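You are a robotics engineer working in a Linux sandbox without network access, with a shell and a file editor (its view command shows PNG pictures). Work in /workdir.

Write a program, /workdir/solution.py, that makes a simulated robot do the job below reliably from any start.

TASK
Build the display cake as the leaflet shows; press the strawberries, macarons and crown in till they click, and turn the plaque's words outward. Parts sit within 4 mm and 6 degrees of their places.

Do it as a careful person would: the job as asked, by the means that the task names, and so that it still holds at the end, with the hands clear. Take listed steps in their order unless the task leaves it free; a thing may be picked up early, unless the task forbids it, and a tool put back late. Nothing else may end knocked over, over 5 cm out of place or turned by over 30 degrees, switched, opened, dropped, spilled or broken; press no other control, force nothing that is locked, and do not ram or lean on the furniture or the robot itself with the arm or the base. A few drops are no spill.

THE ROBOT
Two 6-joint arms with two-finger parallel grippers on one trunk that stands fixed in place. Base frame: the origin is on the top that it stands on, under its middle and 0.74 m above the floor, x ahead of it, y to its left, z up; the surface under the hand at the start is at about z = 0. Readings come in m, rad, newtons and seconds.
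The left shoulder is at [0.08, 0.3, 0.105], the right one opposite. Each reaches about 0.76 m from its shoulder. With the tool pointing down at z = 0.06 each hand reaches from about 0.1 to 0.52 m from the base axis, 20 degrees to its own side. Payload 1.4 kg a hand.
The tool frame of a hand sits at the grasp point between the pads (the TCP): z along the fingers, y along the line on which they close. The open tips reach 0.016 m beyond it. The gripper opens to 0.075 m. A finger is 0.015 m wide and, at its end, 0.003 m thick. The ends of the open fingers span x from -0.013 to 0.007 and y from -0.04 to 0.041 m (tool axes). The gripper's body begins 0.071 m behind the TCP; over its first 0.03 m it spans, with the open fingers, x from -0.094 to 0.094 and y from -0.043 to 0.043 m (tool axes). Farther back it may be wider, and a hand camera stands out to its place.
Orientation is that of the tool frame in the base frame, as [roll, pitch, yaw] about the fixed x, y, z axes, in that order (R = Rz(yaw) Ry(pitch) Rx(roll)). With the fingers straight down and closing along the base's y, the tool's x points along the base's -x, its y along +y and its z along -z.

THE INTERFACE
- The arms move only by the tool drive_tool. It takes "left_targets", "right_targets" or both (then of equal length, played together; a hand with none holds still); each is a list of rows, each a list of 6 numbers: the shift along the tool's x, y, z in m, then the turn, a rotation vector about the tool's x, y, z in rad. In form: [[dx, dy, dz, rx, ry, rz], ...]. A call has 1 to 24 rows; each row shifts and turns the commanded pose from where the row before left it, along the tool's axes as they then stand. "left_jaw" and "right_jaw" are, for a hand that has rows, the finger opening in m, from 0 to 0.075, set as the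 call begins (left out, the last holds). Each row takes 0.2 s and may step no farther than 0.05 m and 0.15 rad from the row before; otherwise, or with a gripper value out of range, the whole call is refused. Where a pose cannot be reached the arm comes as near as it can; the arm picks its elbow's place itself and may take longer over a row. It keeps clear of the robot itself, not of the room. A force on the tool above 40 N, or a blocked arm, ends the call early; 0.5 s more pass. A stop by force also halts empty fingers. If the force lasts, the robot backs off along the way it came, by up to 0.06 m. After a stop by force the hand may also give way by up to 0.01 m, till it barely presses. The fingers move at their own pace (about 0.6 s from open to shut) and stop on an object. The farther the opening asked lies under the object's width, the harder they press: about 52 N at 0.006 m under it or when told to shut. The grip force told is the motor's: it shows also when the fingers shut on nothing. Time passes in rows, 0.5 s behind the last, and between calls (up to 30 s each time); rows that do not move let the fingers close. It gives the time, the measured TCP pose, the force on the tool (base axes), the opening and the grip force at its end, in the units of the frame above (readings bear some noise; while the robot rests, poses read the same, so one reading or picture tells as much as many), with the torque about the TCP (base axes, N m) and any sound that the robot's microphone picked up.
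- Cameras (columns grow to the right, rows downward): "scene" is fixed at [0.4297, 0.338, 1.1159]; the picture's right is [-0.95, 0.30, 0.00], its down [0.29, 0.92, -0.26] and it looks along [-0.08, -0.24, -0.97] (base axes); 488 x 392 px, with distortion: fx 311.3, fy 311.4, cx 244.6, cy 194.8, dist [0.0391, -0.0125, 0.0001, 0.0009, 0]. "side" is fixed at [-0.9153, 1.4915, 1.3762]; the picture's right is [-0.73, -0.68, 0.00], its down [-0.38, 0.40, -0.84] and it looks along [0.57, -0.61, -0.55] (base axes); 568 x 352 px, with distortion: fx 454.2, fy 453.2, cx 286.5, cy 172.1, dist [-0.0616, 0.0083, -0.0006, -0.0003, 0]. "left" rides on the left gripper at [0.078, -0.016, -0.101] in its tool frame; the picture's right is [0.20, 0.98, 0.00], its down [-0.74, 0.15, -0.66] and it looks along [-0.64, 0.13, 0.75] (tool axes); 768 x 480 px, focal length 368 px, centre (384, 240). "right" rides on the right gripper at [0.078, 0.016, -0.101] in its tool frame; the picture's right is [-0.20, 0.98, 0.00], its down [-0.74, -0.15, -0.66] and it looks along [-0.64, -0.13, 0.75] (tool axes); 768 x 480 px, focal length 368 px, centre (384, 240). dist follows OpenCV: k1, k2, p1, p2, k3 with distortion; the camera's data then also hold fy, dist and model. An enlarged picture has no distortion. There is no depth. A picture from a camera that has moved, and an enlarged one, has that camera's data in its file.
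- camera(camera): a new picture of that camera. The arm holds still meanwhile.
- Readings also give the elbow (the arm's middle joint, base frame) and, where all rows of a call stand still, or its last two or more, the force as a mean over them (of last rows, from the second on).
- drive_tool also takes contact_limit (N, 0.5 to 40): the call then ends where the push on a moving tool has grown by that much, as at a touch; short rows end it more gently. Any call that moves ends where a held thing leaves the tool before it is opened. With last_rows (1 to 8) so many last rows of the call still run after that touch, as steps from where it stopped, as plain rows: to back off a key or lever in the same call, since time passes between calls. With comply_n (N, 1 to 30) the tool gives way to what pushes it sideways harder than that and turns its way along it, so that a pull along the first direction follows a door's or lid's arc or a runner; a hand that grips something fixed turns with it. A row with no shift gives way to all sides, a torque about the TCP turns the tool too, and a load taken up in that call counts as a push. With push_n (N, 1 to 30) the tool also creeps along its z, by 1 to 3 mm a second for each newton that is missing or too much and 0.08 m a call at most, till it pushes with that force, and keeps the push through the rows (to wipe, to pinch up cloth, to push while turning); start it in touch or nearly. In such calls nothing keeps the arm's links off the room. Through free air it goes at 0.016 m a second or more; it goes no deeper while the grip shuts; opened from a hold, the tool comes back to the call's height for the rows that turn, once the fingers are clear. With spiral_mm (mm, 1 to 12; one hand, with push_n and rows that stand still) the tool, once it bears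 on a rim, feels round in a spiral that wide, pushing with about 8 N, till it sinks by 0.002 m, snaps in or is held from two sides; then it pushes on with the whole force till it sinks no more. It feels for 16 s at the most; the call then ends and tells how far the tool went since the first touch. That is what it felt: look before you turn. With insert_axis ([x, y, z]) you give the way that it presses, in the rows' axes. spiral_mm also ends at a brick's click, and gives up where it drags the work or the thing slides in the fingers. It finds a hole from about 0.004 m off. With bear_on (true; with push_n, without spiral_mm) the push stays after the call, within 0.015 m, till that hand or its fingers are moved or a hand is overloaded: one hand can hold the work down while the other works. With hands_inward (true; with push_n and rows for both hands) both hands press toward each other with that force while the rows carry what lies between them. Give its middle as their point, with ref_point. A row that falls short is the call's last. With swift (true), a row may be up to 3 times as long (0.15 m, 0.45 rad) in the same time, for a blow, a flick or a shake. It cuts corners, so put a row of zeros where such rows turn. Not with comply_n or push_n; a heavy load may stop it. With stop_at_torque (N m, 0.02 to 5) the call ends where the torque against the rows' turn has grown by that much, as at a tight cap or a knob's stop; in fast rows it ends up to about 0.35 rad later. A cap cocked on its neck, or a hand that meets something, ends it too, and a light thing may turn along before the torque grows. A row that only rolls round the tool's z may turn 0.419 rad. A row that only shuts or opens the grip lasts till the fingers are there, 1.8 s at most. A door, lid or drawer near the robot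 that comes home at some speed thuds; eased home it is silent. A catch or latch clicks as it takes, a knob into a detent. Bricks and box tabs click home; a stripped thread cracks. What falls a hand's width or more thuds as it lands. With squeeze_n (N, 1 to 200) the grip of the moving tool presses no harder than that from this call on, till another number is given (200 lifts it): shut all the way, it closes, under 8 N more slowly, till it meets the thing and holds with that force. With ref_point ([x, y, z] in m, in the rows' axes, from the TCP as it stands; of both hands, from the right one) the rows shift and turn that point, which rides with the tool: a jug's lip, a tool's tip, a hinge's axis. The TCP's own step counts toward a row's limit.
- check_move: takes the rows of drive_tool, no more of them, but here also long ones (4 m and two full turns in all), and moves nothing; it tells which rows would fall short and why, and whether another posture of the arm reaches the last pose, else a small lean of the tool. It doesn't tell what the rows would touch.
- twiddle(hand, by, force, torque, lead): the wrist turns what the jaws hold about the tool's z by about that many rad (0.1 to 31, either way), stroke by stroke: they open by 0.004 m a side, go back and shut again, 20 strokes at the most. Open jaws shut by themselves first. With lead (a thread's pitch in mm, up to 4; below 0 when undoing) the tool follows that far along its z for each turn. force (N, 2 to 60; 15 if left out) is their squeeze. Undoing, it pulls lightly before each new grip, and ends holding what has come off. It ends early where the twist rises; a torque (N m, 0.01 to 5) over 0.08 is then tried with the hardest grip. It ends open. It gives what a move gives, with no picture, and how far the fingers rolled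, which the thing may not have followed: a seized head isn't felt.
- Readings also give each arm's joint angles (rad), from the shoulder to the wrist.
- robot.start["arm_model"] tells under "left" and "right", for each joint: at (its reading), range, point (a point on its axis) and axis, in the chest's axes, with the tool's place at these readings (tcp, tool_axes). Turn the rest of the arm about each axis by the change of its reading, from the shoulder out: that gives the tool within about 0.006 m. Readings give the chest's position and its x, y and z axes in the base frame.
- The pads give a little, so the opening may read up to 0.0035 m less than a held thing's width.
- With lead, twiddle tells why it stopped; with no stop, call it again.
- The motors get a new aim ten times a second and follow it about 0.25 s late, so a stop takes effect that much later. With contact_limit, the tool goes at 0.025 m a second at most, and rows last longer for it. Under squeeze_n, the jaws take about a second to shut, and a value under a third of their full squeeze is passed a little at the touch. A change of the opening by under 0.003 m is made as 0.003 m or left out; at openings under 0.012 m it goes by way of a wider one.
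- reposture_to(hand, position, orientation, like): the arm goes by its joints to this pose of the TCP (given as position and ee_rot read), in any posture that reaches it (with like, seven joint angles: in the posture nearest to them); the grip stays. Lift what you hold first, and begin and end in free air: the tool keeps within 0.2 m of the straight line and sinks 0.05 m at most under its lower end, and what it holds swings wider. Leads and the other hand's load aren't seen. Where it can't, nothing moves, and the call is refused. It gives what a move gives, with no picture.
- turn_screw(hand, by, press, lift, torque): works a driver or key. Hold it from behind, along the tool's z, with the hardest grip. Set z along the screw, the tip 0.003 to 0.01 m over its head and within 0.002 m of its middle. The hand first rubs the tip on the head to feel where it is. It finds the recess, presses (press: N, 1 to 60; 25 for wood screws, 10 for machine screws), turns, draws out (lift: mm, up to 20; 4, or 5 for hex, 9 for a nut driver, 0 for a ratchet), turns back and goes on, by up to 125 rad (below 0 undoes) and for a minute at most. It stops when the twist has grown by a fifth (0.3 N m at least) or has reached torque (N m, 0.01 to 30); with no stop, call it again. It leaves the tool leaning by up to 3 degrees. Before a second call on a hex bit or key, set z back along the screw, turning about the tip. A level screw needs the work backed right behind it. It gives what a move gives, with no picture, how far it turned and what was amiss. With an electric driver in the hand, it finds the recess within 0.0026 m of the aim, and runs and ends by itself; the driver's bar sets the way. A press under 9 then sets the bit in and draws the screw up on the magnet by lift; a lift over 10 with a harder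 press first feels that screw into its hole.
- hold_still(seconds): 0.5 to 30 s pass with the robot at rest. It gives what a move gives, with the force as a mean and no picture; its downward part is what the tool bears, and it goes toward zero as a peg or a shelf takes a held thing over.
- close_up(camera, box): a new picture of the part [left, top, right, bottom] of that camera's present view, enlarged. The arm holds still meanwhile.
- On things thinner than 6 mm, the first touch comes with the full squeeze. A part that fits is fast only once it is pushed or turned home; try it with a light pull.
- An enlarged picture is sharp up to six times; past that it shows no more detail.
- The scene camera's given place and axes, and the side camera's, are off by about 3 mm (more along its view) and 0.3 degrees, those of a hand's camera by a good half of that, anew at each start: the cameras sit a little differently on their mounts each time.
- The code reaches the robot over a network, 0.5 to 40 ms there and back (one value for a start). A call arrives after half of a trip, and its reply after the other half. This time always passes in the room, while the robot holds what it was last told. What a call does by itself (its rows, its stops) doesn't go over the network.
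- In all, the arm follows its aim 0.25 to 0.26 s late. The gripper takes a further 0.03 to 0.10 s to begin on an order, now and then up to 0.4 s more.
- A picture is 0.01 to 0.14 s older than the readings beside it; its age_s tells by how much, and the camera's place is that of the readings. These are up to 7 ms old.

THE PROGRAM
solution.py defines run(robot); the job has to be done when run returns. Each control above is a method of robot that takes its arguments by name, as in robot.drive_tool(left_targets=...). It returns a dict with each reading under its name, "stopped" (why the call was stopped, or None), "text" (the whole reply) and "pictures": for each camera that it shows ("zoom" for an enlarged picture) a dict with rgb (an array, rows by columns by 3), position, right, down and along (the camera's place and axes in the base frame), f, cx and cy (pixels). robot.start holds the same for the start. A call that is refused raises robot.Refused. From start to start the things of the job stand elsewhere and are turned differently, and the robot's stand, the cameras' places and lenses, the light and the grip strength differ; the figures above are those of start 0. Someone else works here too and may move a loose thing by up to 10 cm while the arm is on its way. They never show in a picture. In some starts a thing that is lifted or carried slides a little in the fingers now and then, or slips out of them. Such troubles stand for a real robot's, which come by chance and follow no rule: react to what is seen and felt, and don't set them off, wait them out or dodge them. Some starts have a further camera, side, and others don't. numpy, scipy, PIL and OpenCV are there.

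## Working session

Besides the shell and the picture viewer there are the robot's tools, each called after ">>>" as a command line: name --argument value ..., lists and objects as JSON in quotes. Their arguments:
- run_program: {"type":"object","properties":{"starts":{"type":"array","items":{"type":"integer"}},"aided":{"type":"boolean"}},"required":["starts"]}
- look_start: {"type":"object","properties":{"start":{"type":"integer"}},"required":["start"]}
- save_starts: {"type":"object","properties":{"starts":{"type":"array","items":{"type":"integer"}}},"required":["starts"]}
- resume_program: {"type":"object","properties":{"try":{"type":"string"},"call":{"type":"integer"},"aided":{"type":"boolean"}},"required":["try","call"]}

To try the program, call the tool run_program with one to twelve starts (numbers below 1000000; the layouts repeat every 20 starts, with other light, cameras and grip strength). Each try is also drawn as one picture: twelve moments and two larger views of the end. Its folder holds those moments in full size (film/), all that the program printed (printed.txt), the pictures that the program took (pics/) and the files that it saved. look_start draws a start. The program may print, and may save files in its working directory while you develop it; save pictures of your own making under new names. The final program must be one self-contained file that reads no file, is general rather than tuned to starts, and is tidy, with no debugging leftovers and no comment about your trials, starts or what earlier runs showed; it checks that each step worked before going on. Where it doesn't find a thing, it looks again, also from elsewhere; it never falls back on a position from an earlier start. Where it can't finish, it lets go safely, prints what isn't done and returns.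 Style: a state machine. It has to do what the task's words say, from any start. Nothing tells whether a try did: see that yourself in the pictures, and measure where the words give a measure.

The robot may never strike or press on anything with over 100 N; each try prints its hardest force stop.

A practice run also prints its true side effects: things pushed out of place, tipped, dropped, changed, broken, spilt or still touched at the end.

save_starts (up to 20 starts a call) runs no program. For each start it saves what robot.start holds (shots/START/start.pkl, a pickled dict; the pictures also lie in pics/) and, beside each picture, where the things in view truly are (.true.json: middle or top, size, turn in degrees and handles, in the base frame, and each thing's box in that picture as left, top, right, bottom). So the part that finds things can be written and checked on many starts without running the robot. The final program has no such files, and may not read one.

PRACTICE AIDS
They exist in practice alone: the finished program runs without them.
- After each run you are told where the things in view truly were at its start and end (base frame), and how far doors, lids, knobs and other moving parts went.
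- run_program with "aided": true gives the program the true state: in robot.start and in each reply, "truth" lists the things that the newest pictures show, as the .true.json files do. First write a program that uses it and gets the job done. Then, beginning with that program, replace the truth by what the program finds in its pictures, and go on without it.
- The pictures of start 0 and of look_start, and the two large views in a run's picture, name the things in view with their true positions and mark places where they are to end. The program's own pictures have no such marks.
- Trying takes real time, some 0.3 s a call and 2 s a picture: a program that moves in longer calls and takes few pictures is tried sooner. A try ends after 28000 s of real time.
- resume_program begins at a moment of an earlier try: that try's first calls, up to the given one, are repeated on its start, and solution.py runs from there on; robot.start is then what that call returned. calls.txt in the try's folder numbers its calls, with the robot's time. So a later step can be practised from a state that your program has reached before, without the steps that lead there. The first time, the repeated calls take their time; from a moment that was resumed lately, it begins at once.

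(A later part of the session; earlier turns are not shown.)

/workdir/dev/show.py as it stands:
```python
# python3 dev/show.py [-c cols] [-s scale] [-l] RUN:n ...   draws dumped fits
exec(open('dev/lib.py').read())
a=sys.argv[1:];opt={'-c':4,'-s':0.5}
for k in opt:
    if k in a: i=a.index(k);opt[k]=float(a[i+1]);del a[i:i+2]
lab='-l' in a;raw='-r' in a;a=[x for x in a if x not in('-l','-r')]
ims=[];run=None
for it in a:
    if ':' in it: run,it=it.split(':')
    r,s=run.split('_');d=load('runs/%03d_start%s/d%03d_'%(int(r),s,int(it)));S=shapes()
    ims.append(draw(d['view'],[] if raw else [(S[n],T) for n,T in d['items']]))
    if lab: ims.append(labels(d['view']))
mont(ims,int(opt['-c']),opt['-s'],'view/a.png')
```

View /workdir/view/a.png

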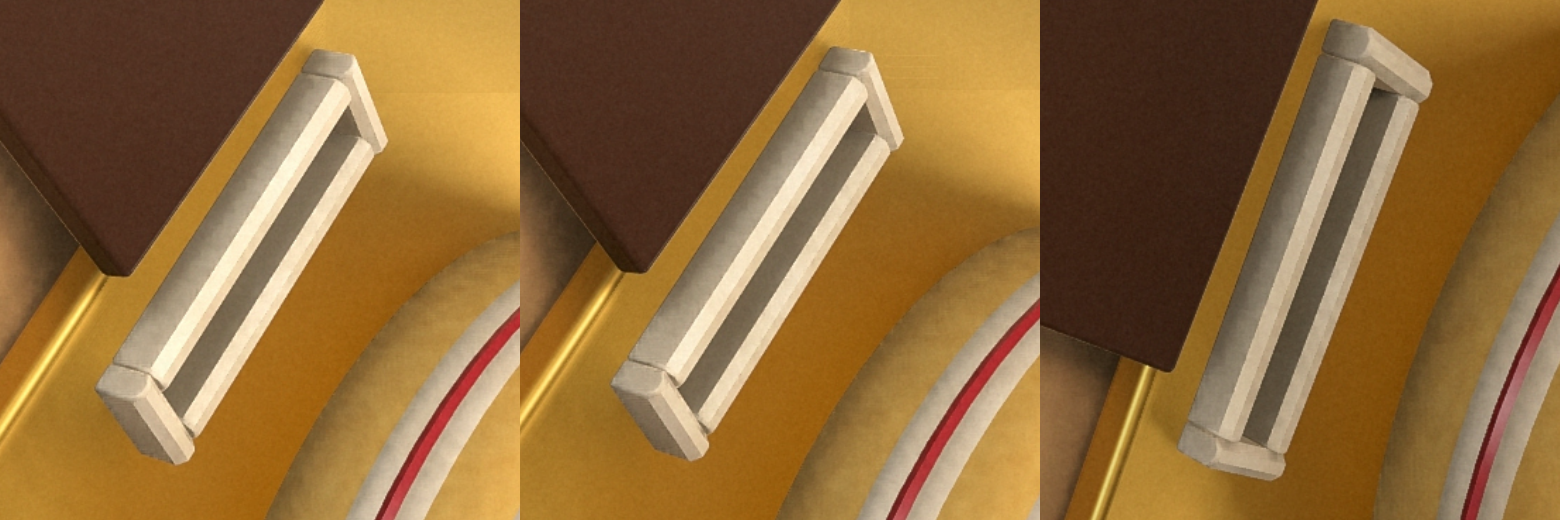

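```bash
cd /workdir && grep -E "d0(58|59|60|61|63|66)_|d16[789]" runs/022_start20/story.txt | cut -c1-160; grep -B4 -A8 "met something" runs/022_start22/story.txt | cut -c1-200; grep -B3 -A16 "tier isn't" runs/022_start22/story.txt | cut -c1-170; python3 dev/show.py -c 3 -s 0.6 22_20:58 59 60 61 66 22_22:26
```

```text
[ 524] d058_look_macaron q0.85 sh0.92 moved [ 0.  -0.9 -1.4] turned 43 TRUE err [-1.6 -0.4 -4.5] tilt 45/156
[ 532] d059_held_macaron w37.4 q0.55 sh0.49 moved [-0.2 -0.3  0.2] angle -10->-10 side -0.2 TRUE err [-1.9 -1.4 -4.7] tilt 45/155
[ 548] d060_look_macaron q0.78 sh0.75 moved [-4.9 -1.7 -4.1] turned 44 TRUE err [-1.9 -2.9 -4.1] tilt 44/180
[ 555] d061_held_macaron w36.6 q0.75 sh0.80 moved [ 2.5 -0.7  2.7] angle -31->14 side 2.3 TRUE err [-2.7 -1.6 -7.7] tilt 0/179
[ 560] d063_held_macaron w36.6 q0.72 sh0.77 moved [-0.5 -0.3 -0.5] angle 14->13 side 3.0 TRUE err [-2.3  0.6 -6.2] tilt 1/180
[ 580] d066_check_macaron True q0.82 sh0.86 [  1.  -2.   4. -11.   6.  20.] nominal TRUE err [-0.9  0.5 -9. ] tilt 0/180
[1040] d167_check_plaque False NONE q0.28 sh0.31 [ 2.  2.  1. -6. 21. -3.] nominal TRUE err [-2.6 -4.  -5. ] tilt 0/10
[1043] d168_check_plaque False NONE q0.16 sh0.28 [  1.   2.   1. -23.  12.  -6.] nominal TRUE err [-2.6 -4.  -5. ] tilt 0/10
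[1044] d169_check_plaque False NONE q0.19 sh0.35 [ -0.   1.   0. -12.  -0.  -6.] nominal TRUE err [-2.6 -4.  -5. ] tilt 0/10
[ 974] d145_check_candle True q0.57 sh0.83 [  1.   0.   1.  -7.  14. 155.] nominal TRUE err [-1.3 -2.2 -1. ] tilt 0/0
[ 974] PICK left candle tilt 0 at [ 358. -247.   41.] merit -5.7 angle 50 w 8 tool tilt 50 cpu 1.6
[ 993] d146_look_candle q0.55 sh0.90 moved [ 0.1  1.3 -0.4] turned 0 TRUE err [-0.9 -1.1 -0.9] tilt 0/0
[ 994]    LAG left [-1.7 -2.5 10.6] of 9.0 sag [-18.7  21.9 -50.   29.9   6.4 -14.1] lead [ -4.5  12.  -10.    8.3   6.5  -6.3]
pick: the left hand has met something
[ 995] REVIEW
[1008]    LAG left [  7.7  -0.6 -20.9] of 25.0 sag [-12.2 -22.5  47.7 -16.8   2.2  -3.7] lead [ 12.5  -5.   25.  -14.1  -9.4  14.4]
[1008] resurvey  {} cake [329.1 102. ] tilts ca0 pl0
[1008] PICK left candle tilt 0 at [ 358. -245.   41.] merit -8.7 angle 50 w 8 tool tilt 50 cpu 1.6
[1024] d150_look_candle q0.25 sh0.97 moved [-1.5 -0.8 -0.3] turned 1 TRUE err [-2.4 -1.8 -1.2] tilt 1/0
[1030]    take w 7.0 F [ 0.8 -0.7  1.9] shift [-0.2 -0.7 -0.6] sag [-15.   18.4 -50.   18.9  -1.  -12.2] lead [-3.8 13.1 -0.1 -5.9 -1.3 -3. ]
[1031] d151_held_candle w6.8 q0.32 sh0.88 moved [-0.2 -0.1 -1.2] angle 51->50 side 0.6 TRUE err [-3.  -0.9  0.2] tilt 2/2
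[1031] PLACE left seat 14 merit -4.6 angle 50 w 9 tool tilt 50 cpu 0.4
[ 698] resurvey  {} cake [329.1 101.9] tilts ca0 ca0 ca0 ca0 pl0 cr1
[ 698] PICK left tier tilt 0 at [ 277. -117.   50.] merit -1.5 angle 30 w 27 tool tilt 30 cpu 0.1
[ 716] d098_look_tier NONE q-0.63 sh0.17 moved [-0.6  0.4  0. ] turned 0 TRUE err [-76.6  52.9  -0.5] tilt 0/0
pick: the tier isn't where it was
[ 716] REVIEW
[ 730] resurvey  {} cake [329.  101.9] tilts ca0 ca0 ca0 ca0 pl0 cr1
[ 730] PICK right tier tilt 0 at [ 352. -170.   50.] merit -2.2 angle 40 w 27 tool tilt 40 cpu 0.1
[ 742] d102_look_tier q0.45 sh0.80 moved [-0.3  1.2  0.3] turned 0 TRUE err [-2.2  0.4 -0.2] tilt 0/0
[ 747]    take w 24.7 F [1.9 0.3 1.4] shift [0.7 0.3 0. ] sag [ 3.7 -8.4  0.1  7.7 -3.6 -2. ] lead [ -5.9   4.2   7.2 -10.1   6.   -5.9]
[ 749]    >> stopped in row 5 (right hand): the held thing left the tool; the commanded pose is now the measured one
pick: the right arm was stopped: stopped in row 5 (right hand): the held thing left the tool; the commanded pose is now the measured one
[ 751] REVIEW
[ 759] resurvey  {} cake [329.1 101.9] tilts ca0 ca0 ca0 ca0 pl0 cr1
[ 759] PICK right tier tilt 0 at [ 342. -171.   50.] merit -2.2 angle 40 w 27 tool tilt 40 cpu 0.1
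[ 767] d106_look_tier q0.46 sh0.83 moved [-0.4 -0.   0. ] turned 0 TRUE err [-2.8 -1.2 -0.5] tilt 0/0
[ 772]    take w 24.7 F [-0.1 -0.7  1.7] shift [ 0.4  0.  -0. ] sag [ 3.8 -5.7  2.1 13.  -6.   2. ] lead [ 1.7  2.9  9.7  5.6 -5.7  3.1]
[ 774] d107_held_tier w24.7 q0.78 sh0.83 moved [-1.2 -0.6  0.1] angle 40->41 side -0.4 TRUE err [-1.3 -2.1  0.8] tilt 3/2
[ 774] PLACE right seat 12 merit -2.5 angle 41 w 27 tool tilt 41 cpu 0.7
[ 779] d108_seat sh 0.78 n 212 [0. 0. 0. 0. 0. 0.]
[ 779] d109_held_tier w24.7 q0.69 sh0.85 moved [-0.3  0.5  0.1] angle 41->41 side -0.5 TRUE err [-0.2  1.   0.9] tilt 2/1
```

View /workdir/view/a.png

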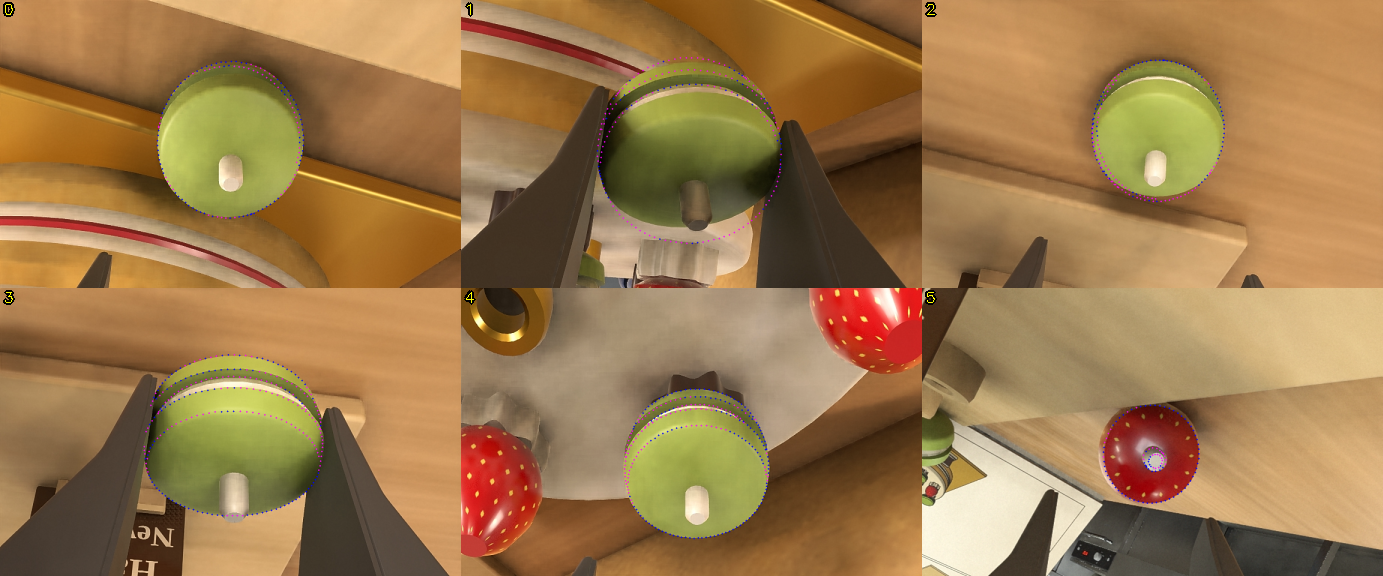

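```bash
cd /workdir && wc -l src/*.py && cat src/a_geometry.py src/b_shapes.py
```

```text
   220 src/a_geometry.py
   220 src/b_shapes.py
   496 src/c_vision.py
   273 src/d_world.py
   352 src/e_arms.py
   421 src/f_planning.py
   341 src/g_looking.py
   375 src/h_job.py
  2698 total
import contextlib
import enum
import functools
import itertools

import cv2
import numpy as np
from scipy import ndimage
from scipy.optimize import least_squares
from scipy.sparse.csgraph import dijkstra
from scipy.spatial import ConvexHull
from scipy.spatial.distance import cdist
from scipy.spatial.transform import Rotation

# ---------------------------------------------------------------- geometry

UP = np.array([0.0, 0.0, 1.0])
HANDS = ("left", "right")
SIDE = {"left": 1.0, "right": -1.0}
OTHER = {"left": "right", "right": "left"}


def rot(axis, angle):
    """Rotation matrices about a coordinate axis; angle may be an array."""
    angle = np.asarray(angle, float)
    i, j = (axis + 1) % 3, (axis + 2) % 3
    R = np.zeros(angle.shape + (3, 3))
    R[..., axis, axis] = 1
    R[..., i, i] = R[..., j, j] = np.cos(angle)
    R[..., j, i] = np.sin(angle)
    R[..., i, j] = -np.sin(angle)
    return R


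def frame(R=np.eye(3), p=np.zeros(3)):
    R, p = np.asarray(R, float), np.asarray(p, float)
    T = np.zeros(np.broadcast_shapes(R.shape[:-2], p.shape[:-1]) + (4, 4))
    T[..., :3, :3], T[..., :3, 3], T[..., 3, 3] = R, p, 1
    return T


def inverse(T):
    Rt = np.swapaxes(T[..., :3, :3], -1, -2)
    return frame(Rt, -(Rt @ T[..., :3, 3:])[..., 0])


def apply(T, points):
    """Points (n, 3) or one point, carried by one pose or by a stack of poses."""
    points = np.asarray(points, float)
    if points.ndim == 1:
        return T[..., :3, :3] @ points + T[..., :3, 3]
    return points @ np.swapaxes(T[..., :3, :3], -1, -2) + T[..., None, :3, 3]


def shifted(T, step):
    """Poses moved by a step given in base axes."""
    T = T.copy()
    T[..., :3, 3] += step
    return T


def unit(v):
    v = np.asarray(v, float)
    return v / np.maximum(np.linalg.norm(v, axis=-1, keepdims=True), 1e-12)


def turn(rotvec):
    return Rotation.from_rotvec(np.array(rotvec, float)).as_matrix()


def rotvec(R):
    return Rotation.from_matrix(R).as_rotvec()


def angle_between(a, b):
    return np.arccos(np.clip(np.sum(unit(a) * unit(b), axis=-1), -1, 1))


def swing(a, b):
    """The smallest rotation that takes direction a to direction b."""
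    axis = np.cross(a, b)
    if np.linalg.norm(axis) < 1e-9:
        axis = np.cross(a, [0.6, 0.8, 0.01])
    return turn(unit(axis) * angle_between(a, b))


def axis_frame(position, axis):
    return frame(swing(UP, axis), position)


def nudged(T, x):
    """A pose shifted by x[:3] and turned about its own origin by x[3:], both in outer axes."""
    return frame(turn(x[3:6]) @ T[:3, :3], T[:3, 3] + x[:3])


def difference(A, B):
    """The six numbers that nudge pose B onto pose A."""
    return np.r_[A[:3, 3] - B[:3, 3], rotvec(A[:3, :3] @ B[:3, :3].T)]


def yaw_of(T):
    return np.arctan2(T[1, 0], T[0, 0])


def ring(radius, count, start=0.0, z=0.0):
    a = start + 2 * np.pi * np.arange(count) / count
    return np.c_[radius * np.cos(a), radius * np.sin(a), np.full(count, z)]


def around(point, radius):
    return point + radius * unit(list(itertools.product((-1, 0, 1), repeat=3)))


# ---------------------------------------------------------------- kinematics
# Joint vectors are (yaw, shoulder, elbow, wrist pitch, wrist yaw, roll), alike for both arms.

UPPER_ARM, FOREARM, WRIST_LINK = 0.264, np.array([0.245, 0.0, 0.06]), 0.074
WRIST_IN_TOOL = np.array([-0.044, 0.0, -0.1663])
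TOOL_AT_ZERO = np.array([[0.0, 0, 1], [0, 1, 0], [-1, 0, 0]])
JOINT_LOW = np.array([-2.2, -1.535, 0.035, -1.535, -1.535, -2.059])
JOINT_HIGH = np.array([2.2, 2.059, 3.054, 1.535, 1.535, 2.059])


def arm_base(hand):
    return np.array([0.06, 0.3 * SIDE[hand], 0.105])


def link_frames(hand, q):
    """Frames of the upper arm, the forearm, the wrist link and the tool."""
    q = np.asarray(q, float)
    yaw = rot(2, q[..., 0])
    upper = frame(yaw @ rot(1, q[..., 1]), arm_base(hand) + yaw @ [0.02, 0, 0])
    fore = frame(yaw @ rot(1, q[..., 1] + q[..., 2] - np.pi / 2), apply(upper, [0, 0, UPPER_ARM]))
    wrist = frame(fore[..., :3, :3] @ rot(1, q[..., 3]), apply(fore, FOREARM))
    R = wrist[..., :3, :3] @ rot(2, q[..., 4]) @ rot(0, q[..., 5]) @ TOOL_AT_ZERO
    return upper, fore, wrist, frame(R, apply(wrist, [WRIST_LINK, 0, 0]) - R @ WRIST_IN_TOOL)


def forward(hand, q):
    return link_frames(hand, q)[3]


def joints_for(hand, T):
    """Joint vectors for tool poses; NaN where the pose is out of reach."""
    R = T[..., :3, :3]
    w = T[..., :3, 3] + R @ WRIST_IN_TOOL - arm_base(hand)
    yaw = np.arctan2(w[..., 1], w[..., 0])
    M = rot(2, -yaw) @ R @ TOOL_AT_ZERO.T
    pitch = np.arctan2(-M[..., 2, 0], M[..., 0, 0])
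    r = np.hypot(w[..., 0], w[..., 1]) - 0.02 - WRIST_LINK * np.cos(pitch)
    z = w[..., 2] + WRIST_LINK * np.sin(pitch)
    chord = np.linalg.norm(FOREARM)
    c = (r * r + z * z - UPPER_ARM ** 2 - chord ** 2) / (2 * UPPER_ARM * chord)
    bend = np.arccos(np.where(np.abs(c) < 1, c, np.nan))
    shoulder = np.arctan2(r, z) - np.arctan2(chord * np.sin(bend), UPPER_ARM + chord * np.cos(bend))
    elbow = bend + np.arctan2(FOREARM[2], FOREARM[0])
    return np.stack([yaw, shoulder, elbow, pitch - shoulder - elbow + np.pi / 2,
                     np.arcsin(np.clip(M[..., 1, 0], -1, 1)), np.arctan2(-M[..., 1, 2], M[..., 1, 1])], -1)


def joint_room(q):
    """The least distance (rad) from a joint's end, a stretched elbow or the wrist's singularity."""
    room = np.minimum(q - JOINT_LOW, JOINT_HIGH - q)
    room[..., 2] = np.minimum(room[..., 2], q[..., 2] - 0.5)
    room[..., 4] -= 0.2
    return np.nan_to_num(room.min(-1), nan=-1.0)


def read_joints(reply, hand):
    j, s = reply[hand + "_joint angles"], SIDE[hand]
    return np.array([-s * j[0], j[1], j[3], j[4], s * (j[5] - np.pi / 2), -s * j[6]])


def read_tool(reply, hand):
    return frame(Rotation.from_euler("xyz", reply[hand + "_ee_rot"]).as_matrix(), reply[hand + "_position"])


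# ---------------------------------------------------------------- the robot's shape, as spheres

# Along the finger: z, least x, most x, thickness.
FINGER_OUTLINE = np.array([[15.5, -5, 7, 3], [0, -17, 7, 5], [-10, -25, 7, 7], [-20, -34, 7, 11], [-30, -44, 7, 15],
                           [-40, -56, 7, 20], [-50, -76, 8, 25], [-56, -95, 8, 28], [-71, -95, 8, 28]]) / 1000


def finger_spheres():
    """Spheres (x, y, z, radius) filling one finger whose pad is the plane y = 0."""
    spheres = []
    for z in np.array([14, 11, 7.5, 3.5, -1, -6, -12, -19, -27, -36, -46, -60]) / 1000:
        low, high, thick = (np.interp(-z, -FINGER_OUTLINE[:, 0], FINGER_OUTLINE[:, k]) for k in (1, 2, 3))
        r = thick / 2
        count = int(np.clip(np.ceil((high - low - thick) / max(1.3 * thick, 0.005)) + 1, 3, 5))
        spheres += [(x, r, z, r * 1.1) for x in np.linspace(low + r, high - r, count)]
    return np.array(spheres)


FINGER = finger_spheres()
PALM = np.array([(x, y, -0.078, 0.016) for x in (-0.081, -0.056, -0.031, -0.005) for y in (-0.03, 0, 0.03)]
                + [(-0.044, 0, z, 0.033) for z in (-0.103, -0.135, -0.166)] + [(-0.078, 0, -0.098, 0.02)])


def hand_spheres(hand, opening):
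    y = -0.016 * SIDE[hand]
    stalk = [(x, y * (x + 0.044) / 0.129, -0.122 + 0.11 * x, 0.009) for x in (-0.005, 0.012, 0.029, 0.046, 0.063)]
    finger = FINGER + [0, opening / 2, 0, 0]
    return np.vstack([finger, finger * [1, -1, 1, 1], PALM, stalk, [(0.085, 1.1 * y, -0.11, 0.019)]])


LINK_SPHERES = (np.array([(0, 0, z, r) for z, r in ((0.09, 0.04), (0.15, 0.04), (0.21, 0.045), (0.264, 0.052))]),
                np.array([(x, 0, 0.06, r) for x, r in ((0.02, 0.048), (0.08, 0.04), (0.135, 0.036), (0.19, 0.036),
                                                      (0.245, 0.042))]),
                np.array([(0.03, 0, 0.035, 0.035), (0.074, 0, 0.05, 0.042)]))


def arm_spheres(hand, q, opening, load=None):
    """Centres (..., n, 3) and radii of the hand, its load and, last, the links."""
    frames = link_frames(hand, q)
    carried = hand_spheres(hand, opening) if load is None else np.vstack([hand_spheres(hand, opening), load])
    groups = [(frames[3], carried)] + list(zip(frames, LINK_SPHERES))
    return (np.concatenate([apply(T, s[:, :3]) for T, s in groups], -2),
            np.concatenate([s[:, 3] for _, s in groups]))


# ---------------------------------------------------------------- shapes of the things
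# A shape is a list of convex pieces, each of one colour. Dimensions are in millimetres here.

COLOURS = WHITE, RED, GREEN, BLUE, PINK, BROWN, GOLD, SPONGE, PLYWOOD, TABLE, DARK, UNKNOWN = range(12)


class Shape:
    """Convex pieces, with what is needed to cast rays at them and to trace their outlines."""

    def __init__(self, pieces, spacing=0.0015):
        self.pieces, edges = [], []
        for index, (points, colour) in enumerate(pieces):
            points = np.asarray(points, float) / 1000
            hull = ConvexHull(points)
            planes = hull.equations[np.unique(hull.equations.round(6), axis=0, return_index=True)[1]]
            centre = points.mean(0)
            self.pieces.append((points, planes, centre, np.linalg.norm(points - centre, axis=1).max(), colour))
            face, corner = np.nonzero(hull.neighbors > np.arange(len(hull.simplices))[:, None])
            n1, n2 = hull.equations[face, :3], hull.equations[hull.neighbors[face, corner], :3]
            a, b = (points[hull.simplices[face, (corner + k) % 3]] for k in (1, 2))
            for i in np.nonzero(np.sum(n1 * n2, 1) < 1 - 1e-7)[0]:
                count = int(np.ceil(np.linalg.norm(b[i] - a[i]) / spacing))
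                step = (b[i] - a[i]) / count
                edges += [np.r_[a[i] + (k + 0.5) * step, step, n1[i], n2[i], index] for k in range(count)]
        edges = np.array(edges)
        self.edge_at, self.edge_step, self.edge_n1, self.edge_n2 = (edges[:, k:k + 3] for k in (0, 3, 6, 9))
        self.edge_piece = edges[:, 12].astype(int)
        self.edge_sharp = np.sum(self.edge_n1 * self.edge_n2, 1) < 0.68
        self.colours = np.array([piece[4] for piece in self.pieces])
        self.piece_centres = np.array([piece[2] for piece in self.pieces])
        self.points = np.vstack([piece[0] for piece in self.pieces])
        self.centre = (self.points.min(0) + self.points.max(0)) / 2
        self.radius = np.linalg.norm(self.points - self.centre, axis=1).max()

    def cast(self, origin, directions):
        """For unit rays in the shape's frame: the distance to the first piece met, and its index."""
        nearest, which = np.full(len(directions), np.inf), np.full(len(directions), -1)
        for index, (_, planes, centre, radius, _) in enumerate(self.pieces):
            offset = centre - origin
            rays = np.nonzero((directions @ offset) ** 2 > offset @ offset - radius ** 2)[0]
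            if not len(rays):
                continue
            slope = directions[rays] @ planes[:, :3].T
            t = -(planes[:, :3] @ origin + planes[:, 3]) / np.where(np.abs(slope) < 1e-9, 1e-9, slope)
            enter, leave = np.where(slope < 0, t, -np.inf).max(1), np.where(slope >= 0, t, np.inf).min(1)
            hit = (enter < leave) & (enter > 0) & (enter < nearest[rays])
            nearest[rays[hit]], which[rays[hit]] = enter[hit], index
        return nearest, which


def lathe(profile, sides=24, at=(0, 0)):
    """Corner points of a solid of revolution, from (radius, z) pairs."""
    grow = np.pi / sides / np.sin(np.pi / sides)
    return np.vstack([ring(r * grow, sides, 0, z) for r, z in profile]) + [at[0], at[1], 0]


def drum(radius, low, high, sides=24, at=(0, 0)):
    return lathe([(radius, low), (radius, high)], sides, at)


def prism(radius, sides, start, low, high, at=(0, 0)):
    return np.vstack([ring(radius, sides, start, z) for z in (low, high)]) + [at[0], at[1], 0]


def block(x, y, z):
    return np.array([(a, b, c) for a in x for b in y for c in z], float)


def rosette(radius, low, high, colour, at=(0, 0)):
    return [(prism(radius, 4, start, low, high, at), colour) for start in (0, np.pi / 4)]


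def hole(radius, z, at=(0, 0)):
    return drum(radius, z - 0.5, z + 0.02, 16, at), DARK


def layers(radius, z):
    """A round cake: sponge, cream, jam, cream, sponge and icing, between the heights z."""
    pieces = [(drum(radius - 0.8, z[k], z[k + 1], 56), colour) for k, colour in enumerate((SPONGE, WHITE, RED, WHITE, SPONGE))]
    return pieces + [(lathe([(radius, z[5]), (radius, z[6] - 1.5), (radius - 1.5, z[6])], 56), WHITE)]


CAKE_TOP, ROSETTE_TOP, SOCKET_TOP, HOLDER_TOP, HOLDER_X = 66.0, 78.0, 76.0, 17.0, -142.2
CHOCOLATE_ROSETTES, CREAM_ROSETTES, GOLD_SOCKETS = ring(77, 4), ring(77, 4, np.pi / 4), ring(36, 4, np.pi / 4)


def cake_shape():
    """The cake's frame stands on the table under its middle, with x pointing away from the plaque's holder."""
    pieces = [(block((-160, 110), (-120, 120), (0, 8)), GOLD),
              (block((HOLDER_X - 8, HOLDER_X + 8), (-32.8, 32.8), (8, HOLDER_TOP)), WHITE)]
    pieces += layers(100, (8, 24.5, 30, 32, 37.5, 54.5, CAKE_TOP))
    for at in CHOCOLATE_ROSETTES:
        pieces += rosette(14.2, CAKE_TOP, ROSETTE_TOP, BROWN, at)
    for at in CREAM_ROSETTES:
        pieces += rosette(14.2, CAKE_TOP, ROSETTE_TOP, WHITE, at)
    for at in GOLD_SOCKETS:
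        pieces.append((drum(10.5, CAKE_TOP, SOCKET_TOP, 24, at), GOLD))
    return Shape(pieces, 0.003)


CAKE = cake_shape()


# The station's frame lies on the table between the two parts boards, with x towards the leaflet.
BOARD_TOP, RACK_TOP, PLAQUE_RACK = 10.0, 20.0, (-105, 340)
BOARDS = [block((-166, 114), (160 * s, 420 * s), (0, BOARD_TOP)) for s in (1, -1)]
LEAFLET = np.vstack([block((x, x + 2), (99, 521), (z,)) for x, z in ((138, 1), (287, 266))])
CANDLE_BOSSES = [(-140, -395.5), (-100, -348.5), (-45, -395.5), (-5, -348.5)]
BOSSES = ([((68.5, 194 + 64 * k), 9, 20) for k in range(4)] + [((-11.5, 197 + 62 * k), 9, 20) for k in range(4)]
          + [((-106, 220), 9, 20)] + [((78.5, -197 - 62 * k), 11, 19) for k in range(4)]
          + [(at, 10, 22) for at in CANDLE_BOSSES])  # place, radius, top
STATION = Shape([(block((-400, 333), (-528, 528), (-20, 0)), TABLE), (LEAFLET, WHITE)] + [(b, PLYWOOD) for b in BOARDS], 0.03)


def racks_shape():
    pieces = [piece for at, radius, top in BOSSES
              for piece in ((drum(radius, BOARD_TOP, top, 16, at), PLYWOOD), hole(radius - 4.5, top, at))]
    x, y = PLAQUE_RACK
    return Shape(pieces + [(block((x + 4 * s, x + 8 * s), (y - 20, y + 20), (BOARD_TOP, RACK_TOP)), PLYWOOD) for s in (1, -1)], 0.01)


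RACKS = racks_shape()

TIER_TOP, KNOB_TOP, PINK_TOP, PINK_ROSETTES = 52.5, 81.0, 64.5, ring(36, 4, np.pi / 4)


def tier_pieces():
    pieces = [(drum(8, 0, 9, 12, at), GOLD) for at in GOLD_SOCKETS] + [(drum(56, 9, 12, 48), GOLD)]
    pieces += layers(50.3, (12, 23, 26.5, 28.5, 32, 43, TIER_TOP))
    pieces += rosette(13.9, TIER_TOP, KNOB_TOP, WHITE) + [hole(3.2, KNOB_TOP)]
    return pieces + [(drum(8.1, TIER_TOP, PINK_TOP, 12, at), PINK) for at in PINK_ROSETTES]


def peg(radius, length):
    return lathe([(0.65 * radius, -length), (radius, 0.4 * radius - length), (radius, 0)], 16), WHITE


def pillar_pieces():
    lower = [peg(5, 8), (drum(9, 0, 4), WHITE)]
    return lower + [(drum(7.4, 4, 51, 16), WHITE)] + [(p * [1, 1, -1] + [0, 0, 55], c) for p, c in lower]


def macaron_pieces():
    shell = lathe([(12.3, 0), (18, 3), (19, 8)], 32)
    return [peg(3, 9), (shell, GREEN), (drum(17, 8, 13, 32), WHITE), (shell * [1, 1, -1] + [0, 0, 21], GREEN)]


def crown_pieces():
    corners = [(16.2, 0, 23.2), (16.2, 0, 14.5), (15.4, -1, 13.3), (15.4, 1, 13.3)] + [(12.6, side, 10.5) for side in (-1, 0, 1)]
    spike = np.vstack([ring(r - wall, 1, side * np.pi / 8, z) for wall in (0, 0.8) for r, side, z in corners])
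    return [peg(3, 9), (drum(12.6, 0, 10.5), GOLD)] + [(spike @ R, GOLD) for R in rot(2, np.arange(8) * np.pi / 4)]


def plaque_pieces():
    halves = [3, 28, 20] - 0.7 * (1 - np.eye(3))
    return [(np.vstack([block((-x, x), (-y, y), (20 - z, 20 + z)) for x, y, z in halves]), BROWN)]


class Kind:
    """A sort of part. Its frame has z along its axis and the origin on the face that it is seated on.

    drums: (radius, low, high) of the cylinders that enclose it.
    grips: (z, width, turn about its axis in degrees) of the ways in which the fingers may pinch it.
    rests: the tilts, in degrees, at which it can lie or stand by itself.
    entry: how deep it goes into its seat. period: the turn that leaves it fitting its seat, 0 for any.
    spins: the turns about its axis, in degrees, that tell apart how a part that fits in any turn can look.
    """

    def __init__(self, name, pieces, colour, drums, grips, rests, entry, count=4, period=0.0, spins=(0,), reversible=False,
                 clicks=False):
        self.name, self.shape, self.colour, self.count = name, Shape(pieces), colour, count
        self.drums, self.rests, self.entry = np.array(drums) / 1000, np.radians(rests), entry / 1000
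        self.grips = np.array(grips) * [0.001, 0.001, np.pi / 180]
        self.period, self.spins, self.reversible, self.clicks = period, frame(rot(2, np.radians(spins))), reversible, clicks
        self.low, self.high = self.shape.points[:, 2].min(), self.shape.points[:, 2].max()


STRAWBERRY = Kind("strawberry", [peg(3, 9), (lathe([(9, 0), (13.5, 3), (15, 10), (13.8, 18), (9.7, 27.6), (4, 34)], 32), RED)],
                  RED, [(3, -9, 0), (15, 0, 18), (13, 18, 26), (9, 26, 34)], [(10, 30, 0)], (0, 90, 106), 9, clicks=True)
MACARON = Kind("macaron", macaron_pieces(), GREEN, [(3, -9, 0), (19, 0, 21)], [(10.5, 38, 0)], (0, 38, 90, 157, 180), 9,
               clicks=True)
PILLAR = Kind("pillar", pillar_pieces(), WHITE, [(5, -8, 63), (7.5, 0, 55), (9, 0, 4), (9, 51, 55)],
              [(24, 15, 0), (32, 15, 0), (53, 18, 0)], (0, 88), 8, reversible=True)
TIER = Kind("tier", tier_pieces(), PINK, [(56, 0, 12), (50, 12, TIER_TOP), (13.5, TIER_TOP, KNOB_TOP)],
            [(70, 27, 22.5), (70, 27, 67.5)], (0,), 8, count=1, period=np.pi / 2)
CROWN = Kind("crown", crown_pieces(), GOLD, [(3, -9, 0), (13, 0, 11), (15.5, 11, 23)], [(14, 31, 0)], (0, 48, 87, 180), 9,
             count=1, spins=(0, 15, 30), clicks=True)
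CANDLE = Kind("candle", [(lathe([(2.8, 0), (4, 1.8), (4, 54), (2, 57)], 24), BLUE), (drum(0.6, 57, 62, 6), WHITE)],
              BLUE, [(4, 0, 58)], [(12, 8, 0), (32, 8, 0), (40, 8, 0), (48, 8, 0)], (0, 90), 12)
PLAQUE = Kind("plaque", plaque_pieces(), BROWN, [(28, 0, 40)],
              [(28, 6, 90), (28, 6, 270), (28, 56, 0), (28, 56, 180)], (0, 90), 9, count=1, period=np.pi)
KINDS = (STRAWBERRY, MACARON, PILLAR, TIER, CROWN, CANDLE, PLAQUE)

# The seats in the cake's frame, in the order of the leaflet's steps. The plaque's words are on its -x face.
TIER_FOOT = SOCKET_TOP + 55
SEATS = ([(STRAWBERRY, x, y, ROSETTE_TOP) for x, y, _ in CREAM_ROSETTES]
         + [(MACARON, x, y, ROSETTE_TOP) for x, y, _ in CHOCOLATE_ROSETTES]
         + [(PILLAR, x, y, SOCKET_TOP) for x, y, _ in GOLD_SOCKETS]
         + [(TIER, 0, 0, TIER_FOOT), (CROWN, 0, 0, TIER_FOOT + KNOB_TOP)]
         + [(CANDLE, x, y, TIER_FOOT + PINK_TOP - 12) for x, y, _ in PINK_ROSETTES]
         + [(PLAQUE, HOLDER_X, 0, 8)])


def finger_shape():
    pieces = []
    for rows in (FINGER_OUTLINE[:4], FINGER_OUTLINE[3:6], FINGER_OUTLINE[5:7], FINGER_OUTLINE[6:]):
        pieces.append((np.vstack([block((low, high), (0, thick), (z,)) for z, low, high, thick in rows * 1000]), DARK))
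    return pieces


FINGER_SHAPES = (Shape(finger_shape(), 0.003), Shape([(p * [1, -1, 1], c) for p, c in finger_shape()], 0.003))
PALM_SHAPE = Shape([(block((-95, 9), (-66, 66), (-90, -64)), DARK), (drum(30, -200, -90, 12, (-44, 0)), DARK)], 0.02)


def hand_bodies(tool, opening):
    """The hand as (shape, pose) pairs."""
    return [(shape, tool @ frame(p=[0, sign * (opening / 2 + 0.0015), 0])) for shape, sign in zip(FINGER_SHAPES, (1, -1))] + [
        (PALM_SHAPE, tool)]
```

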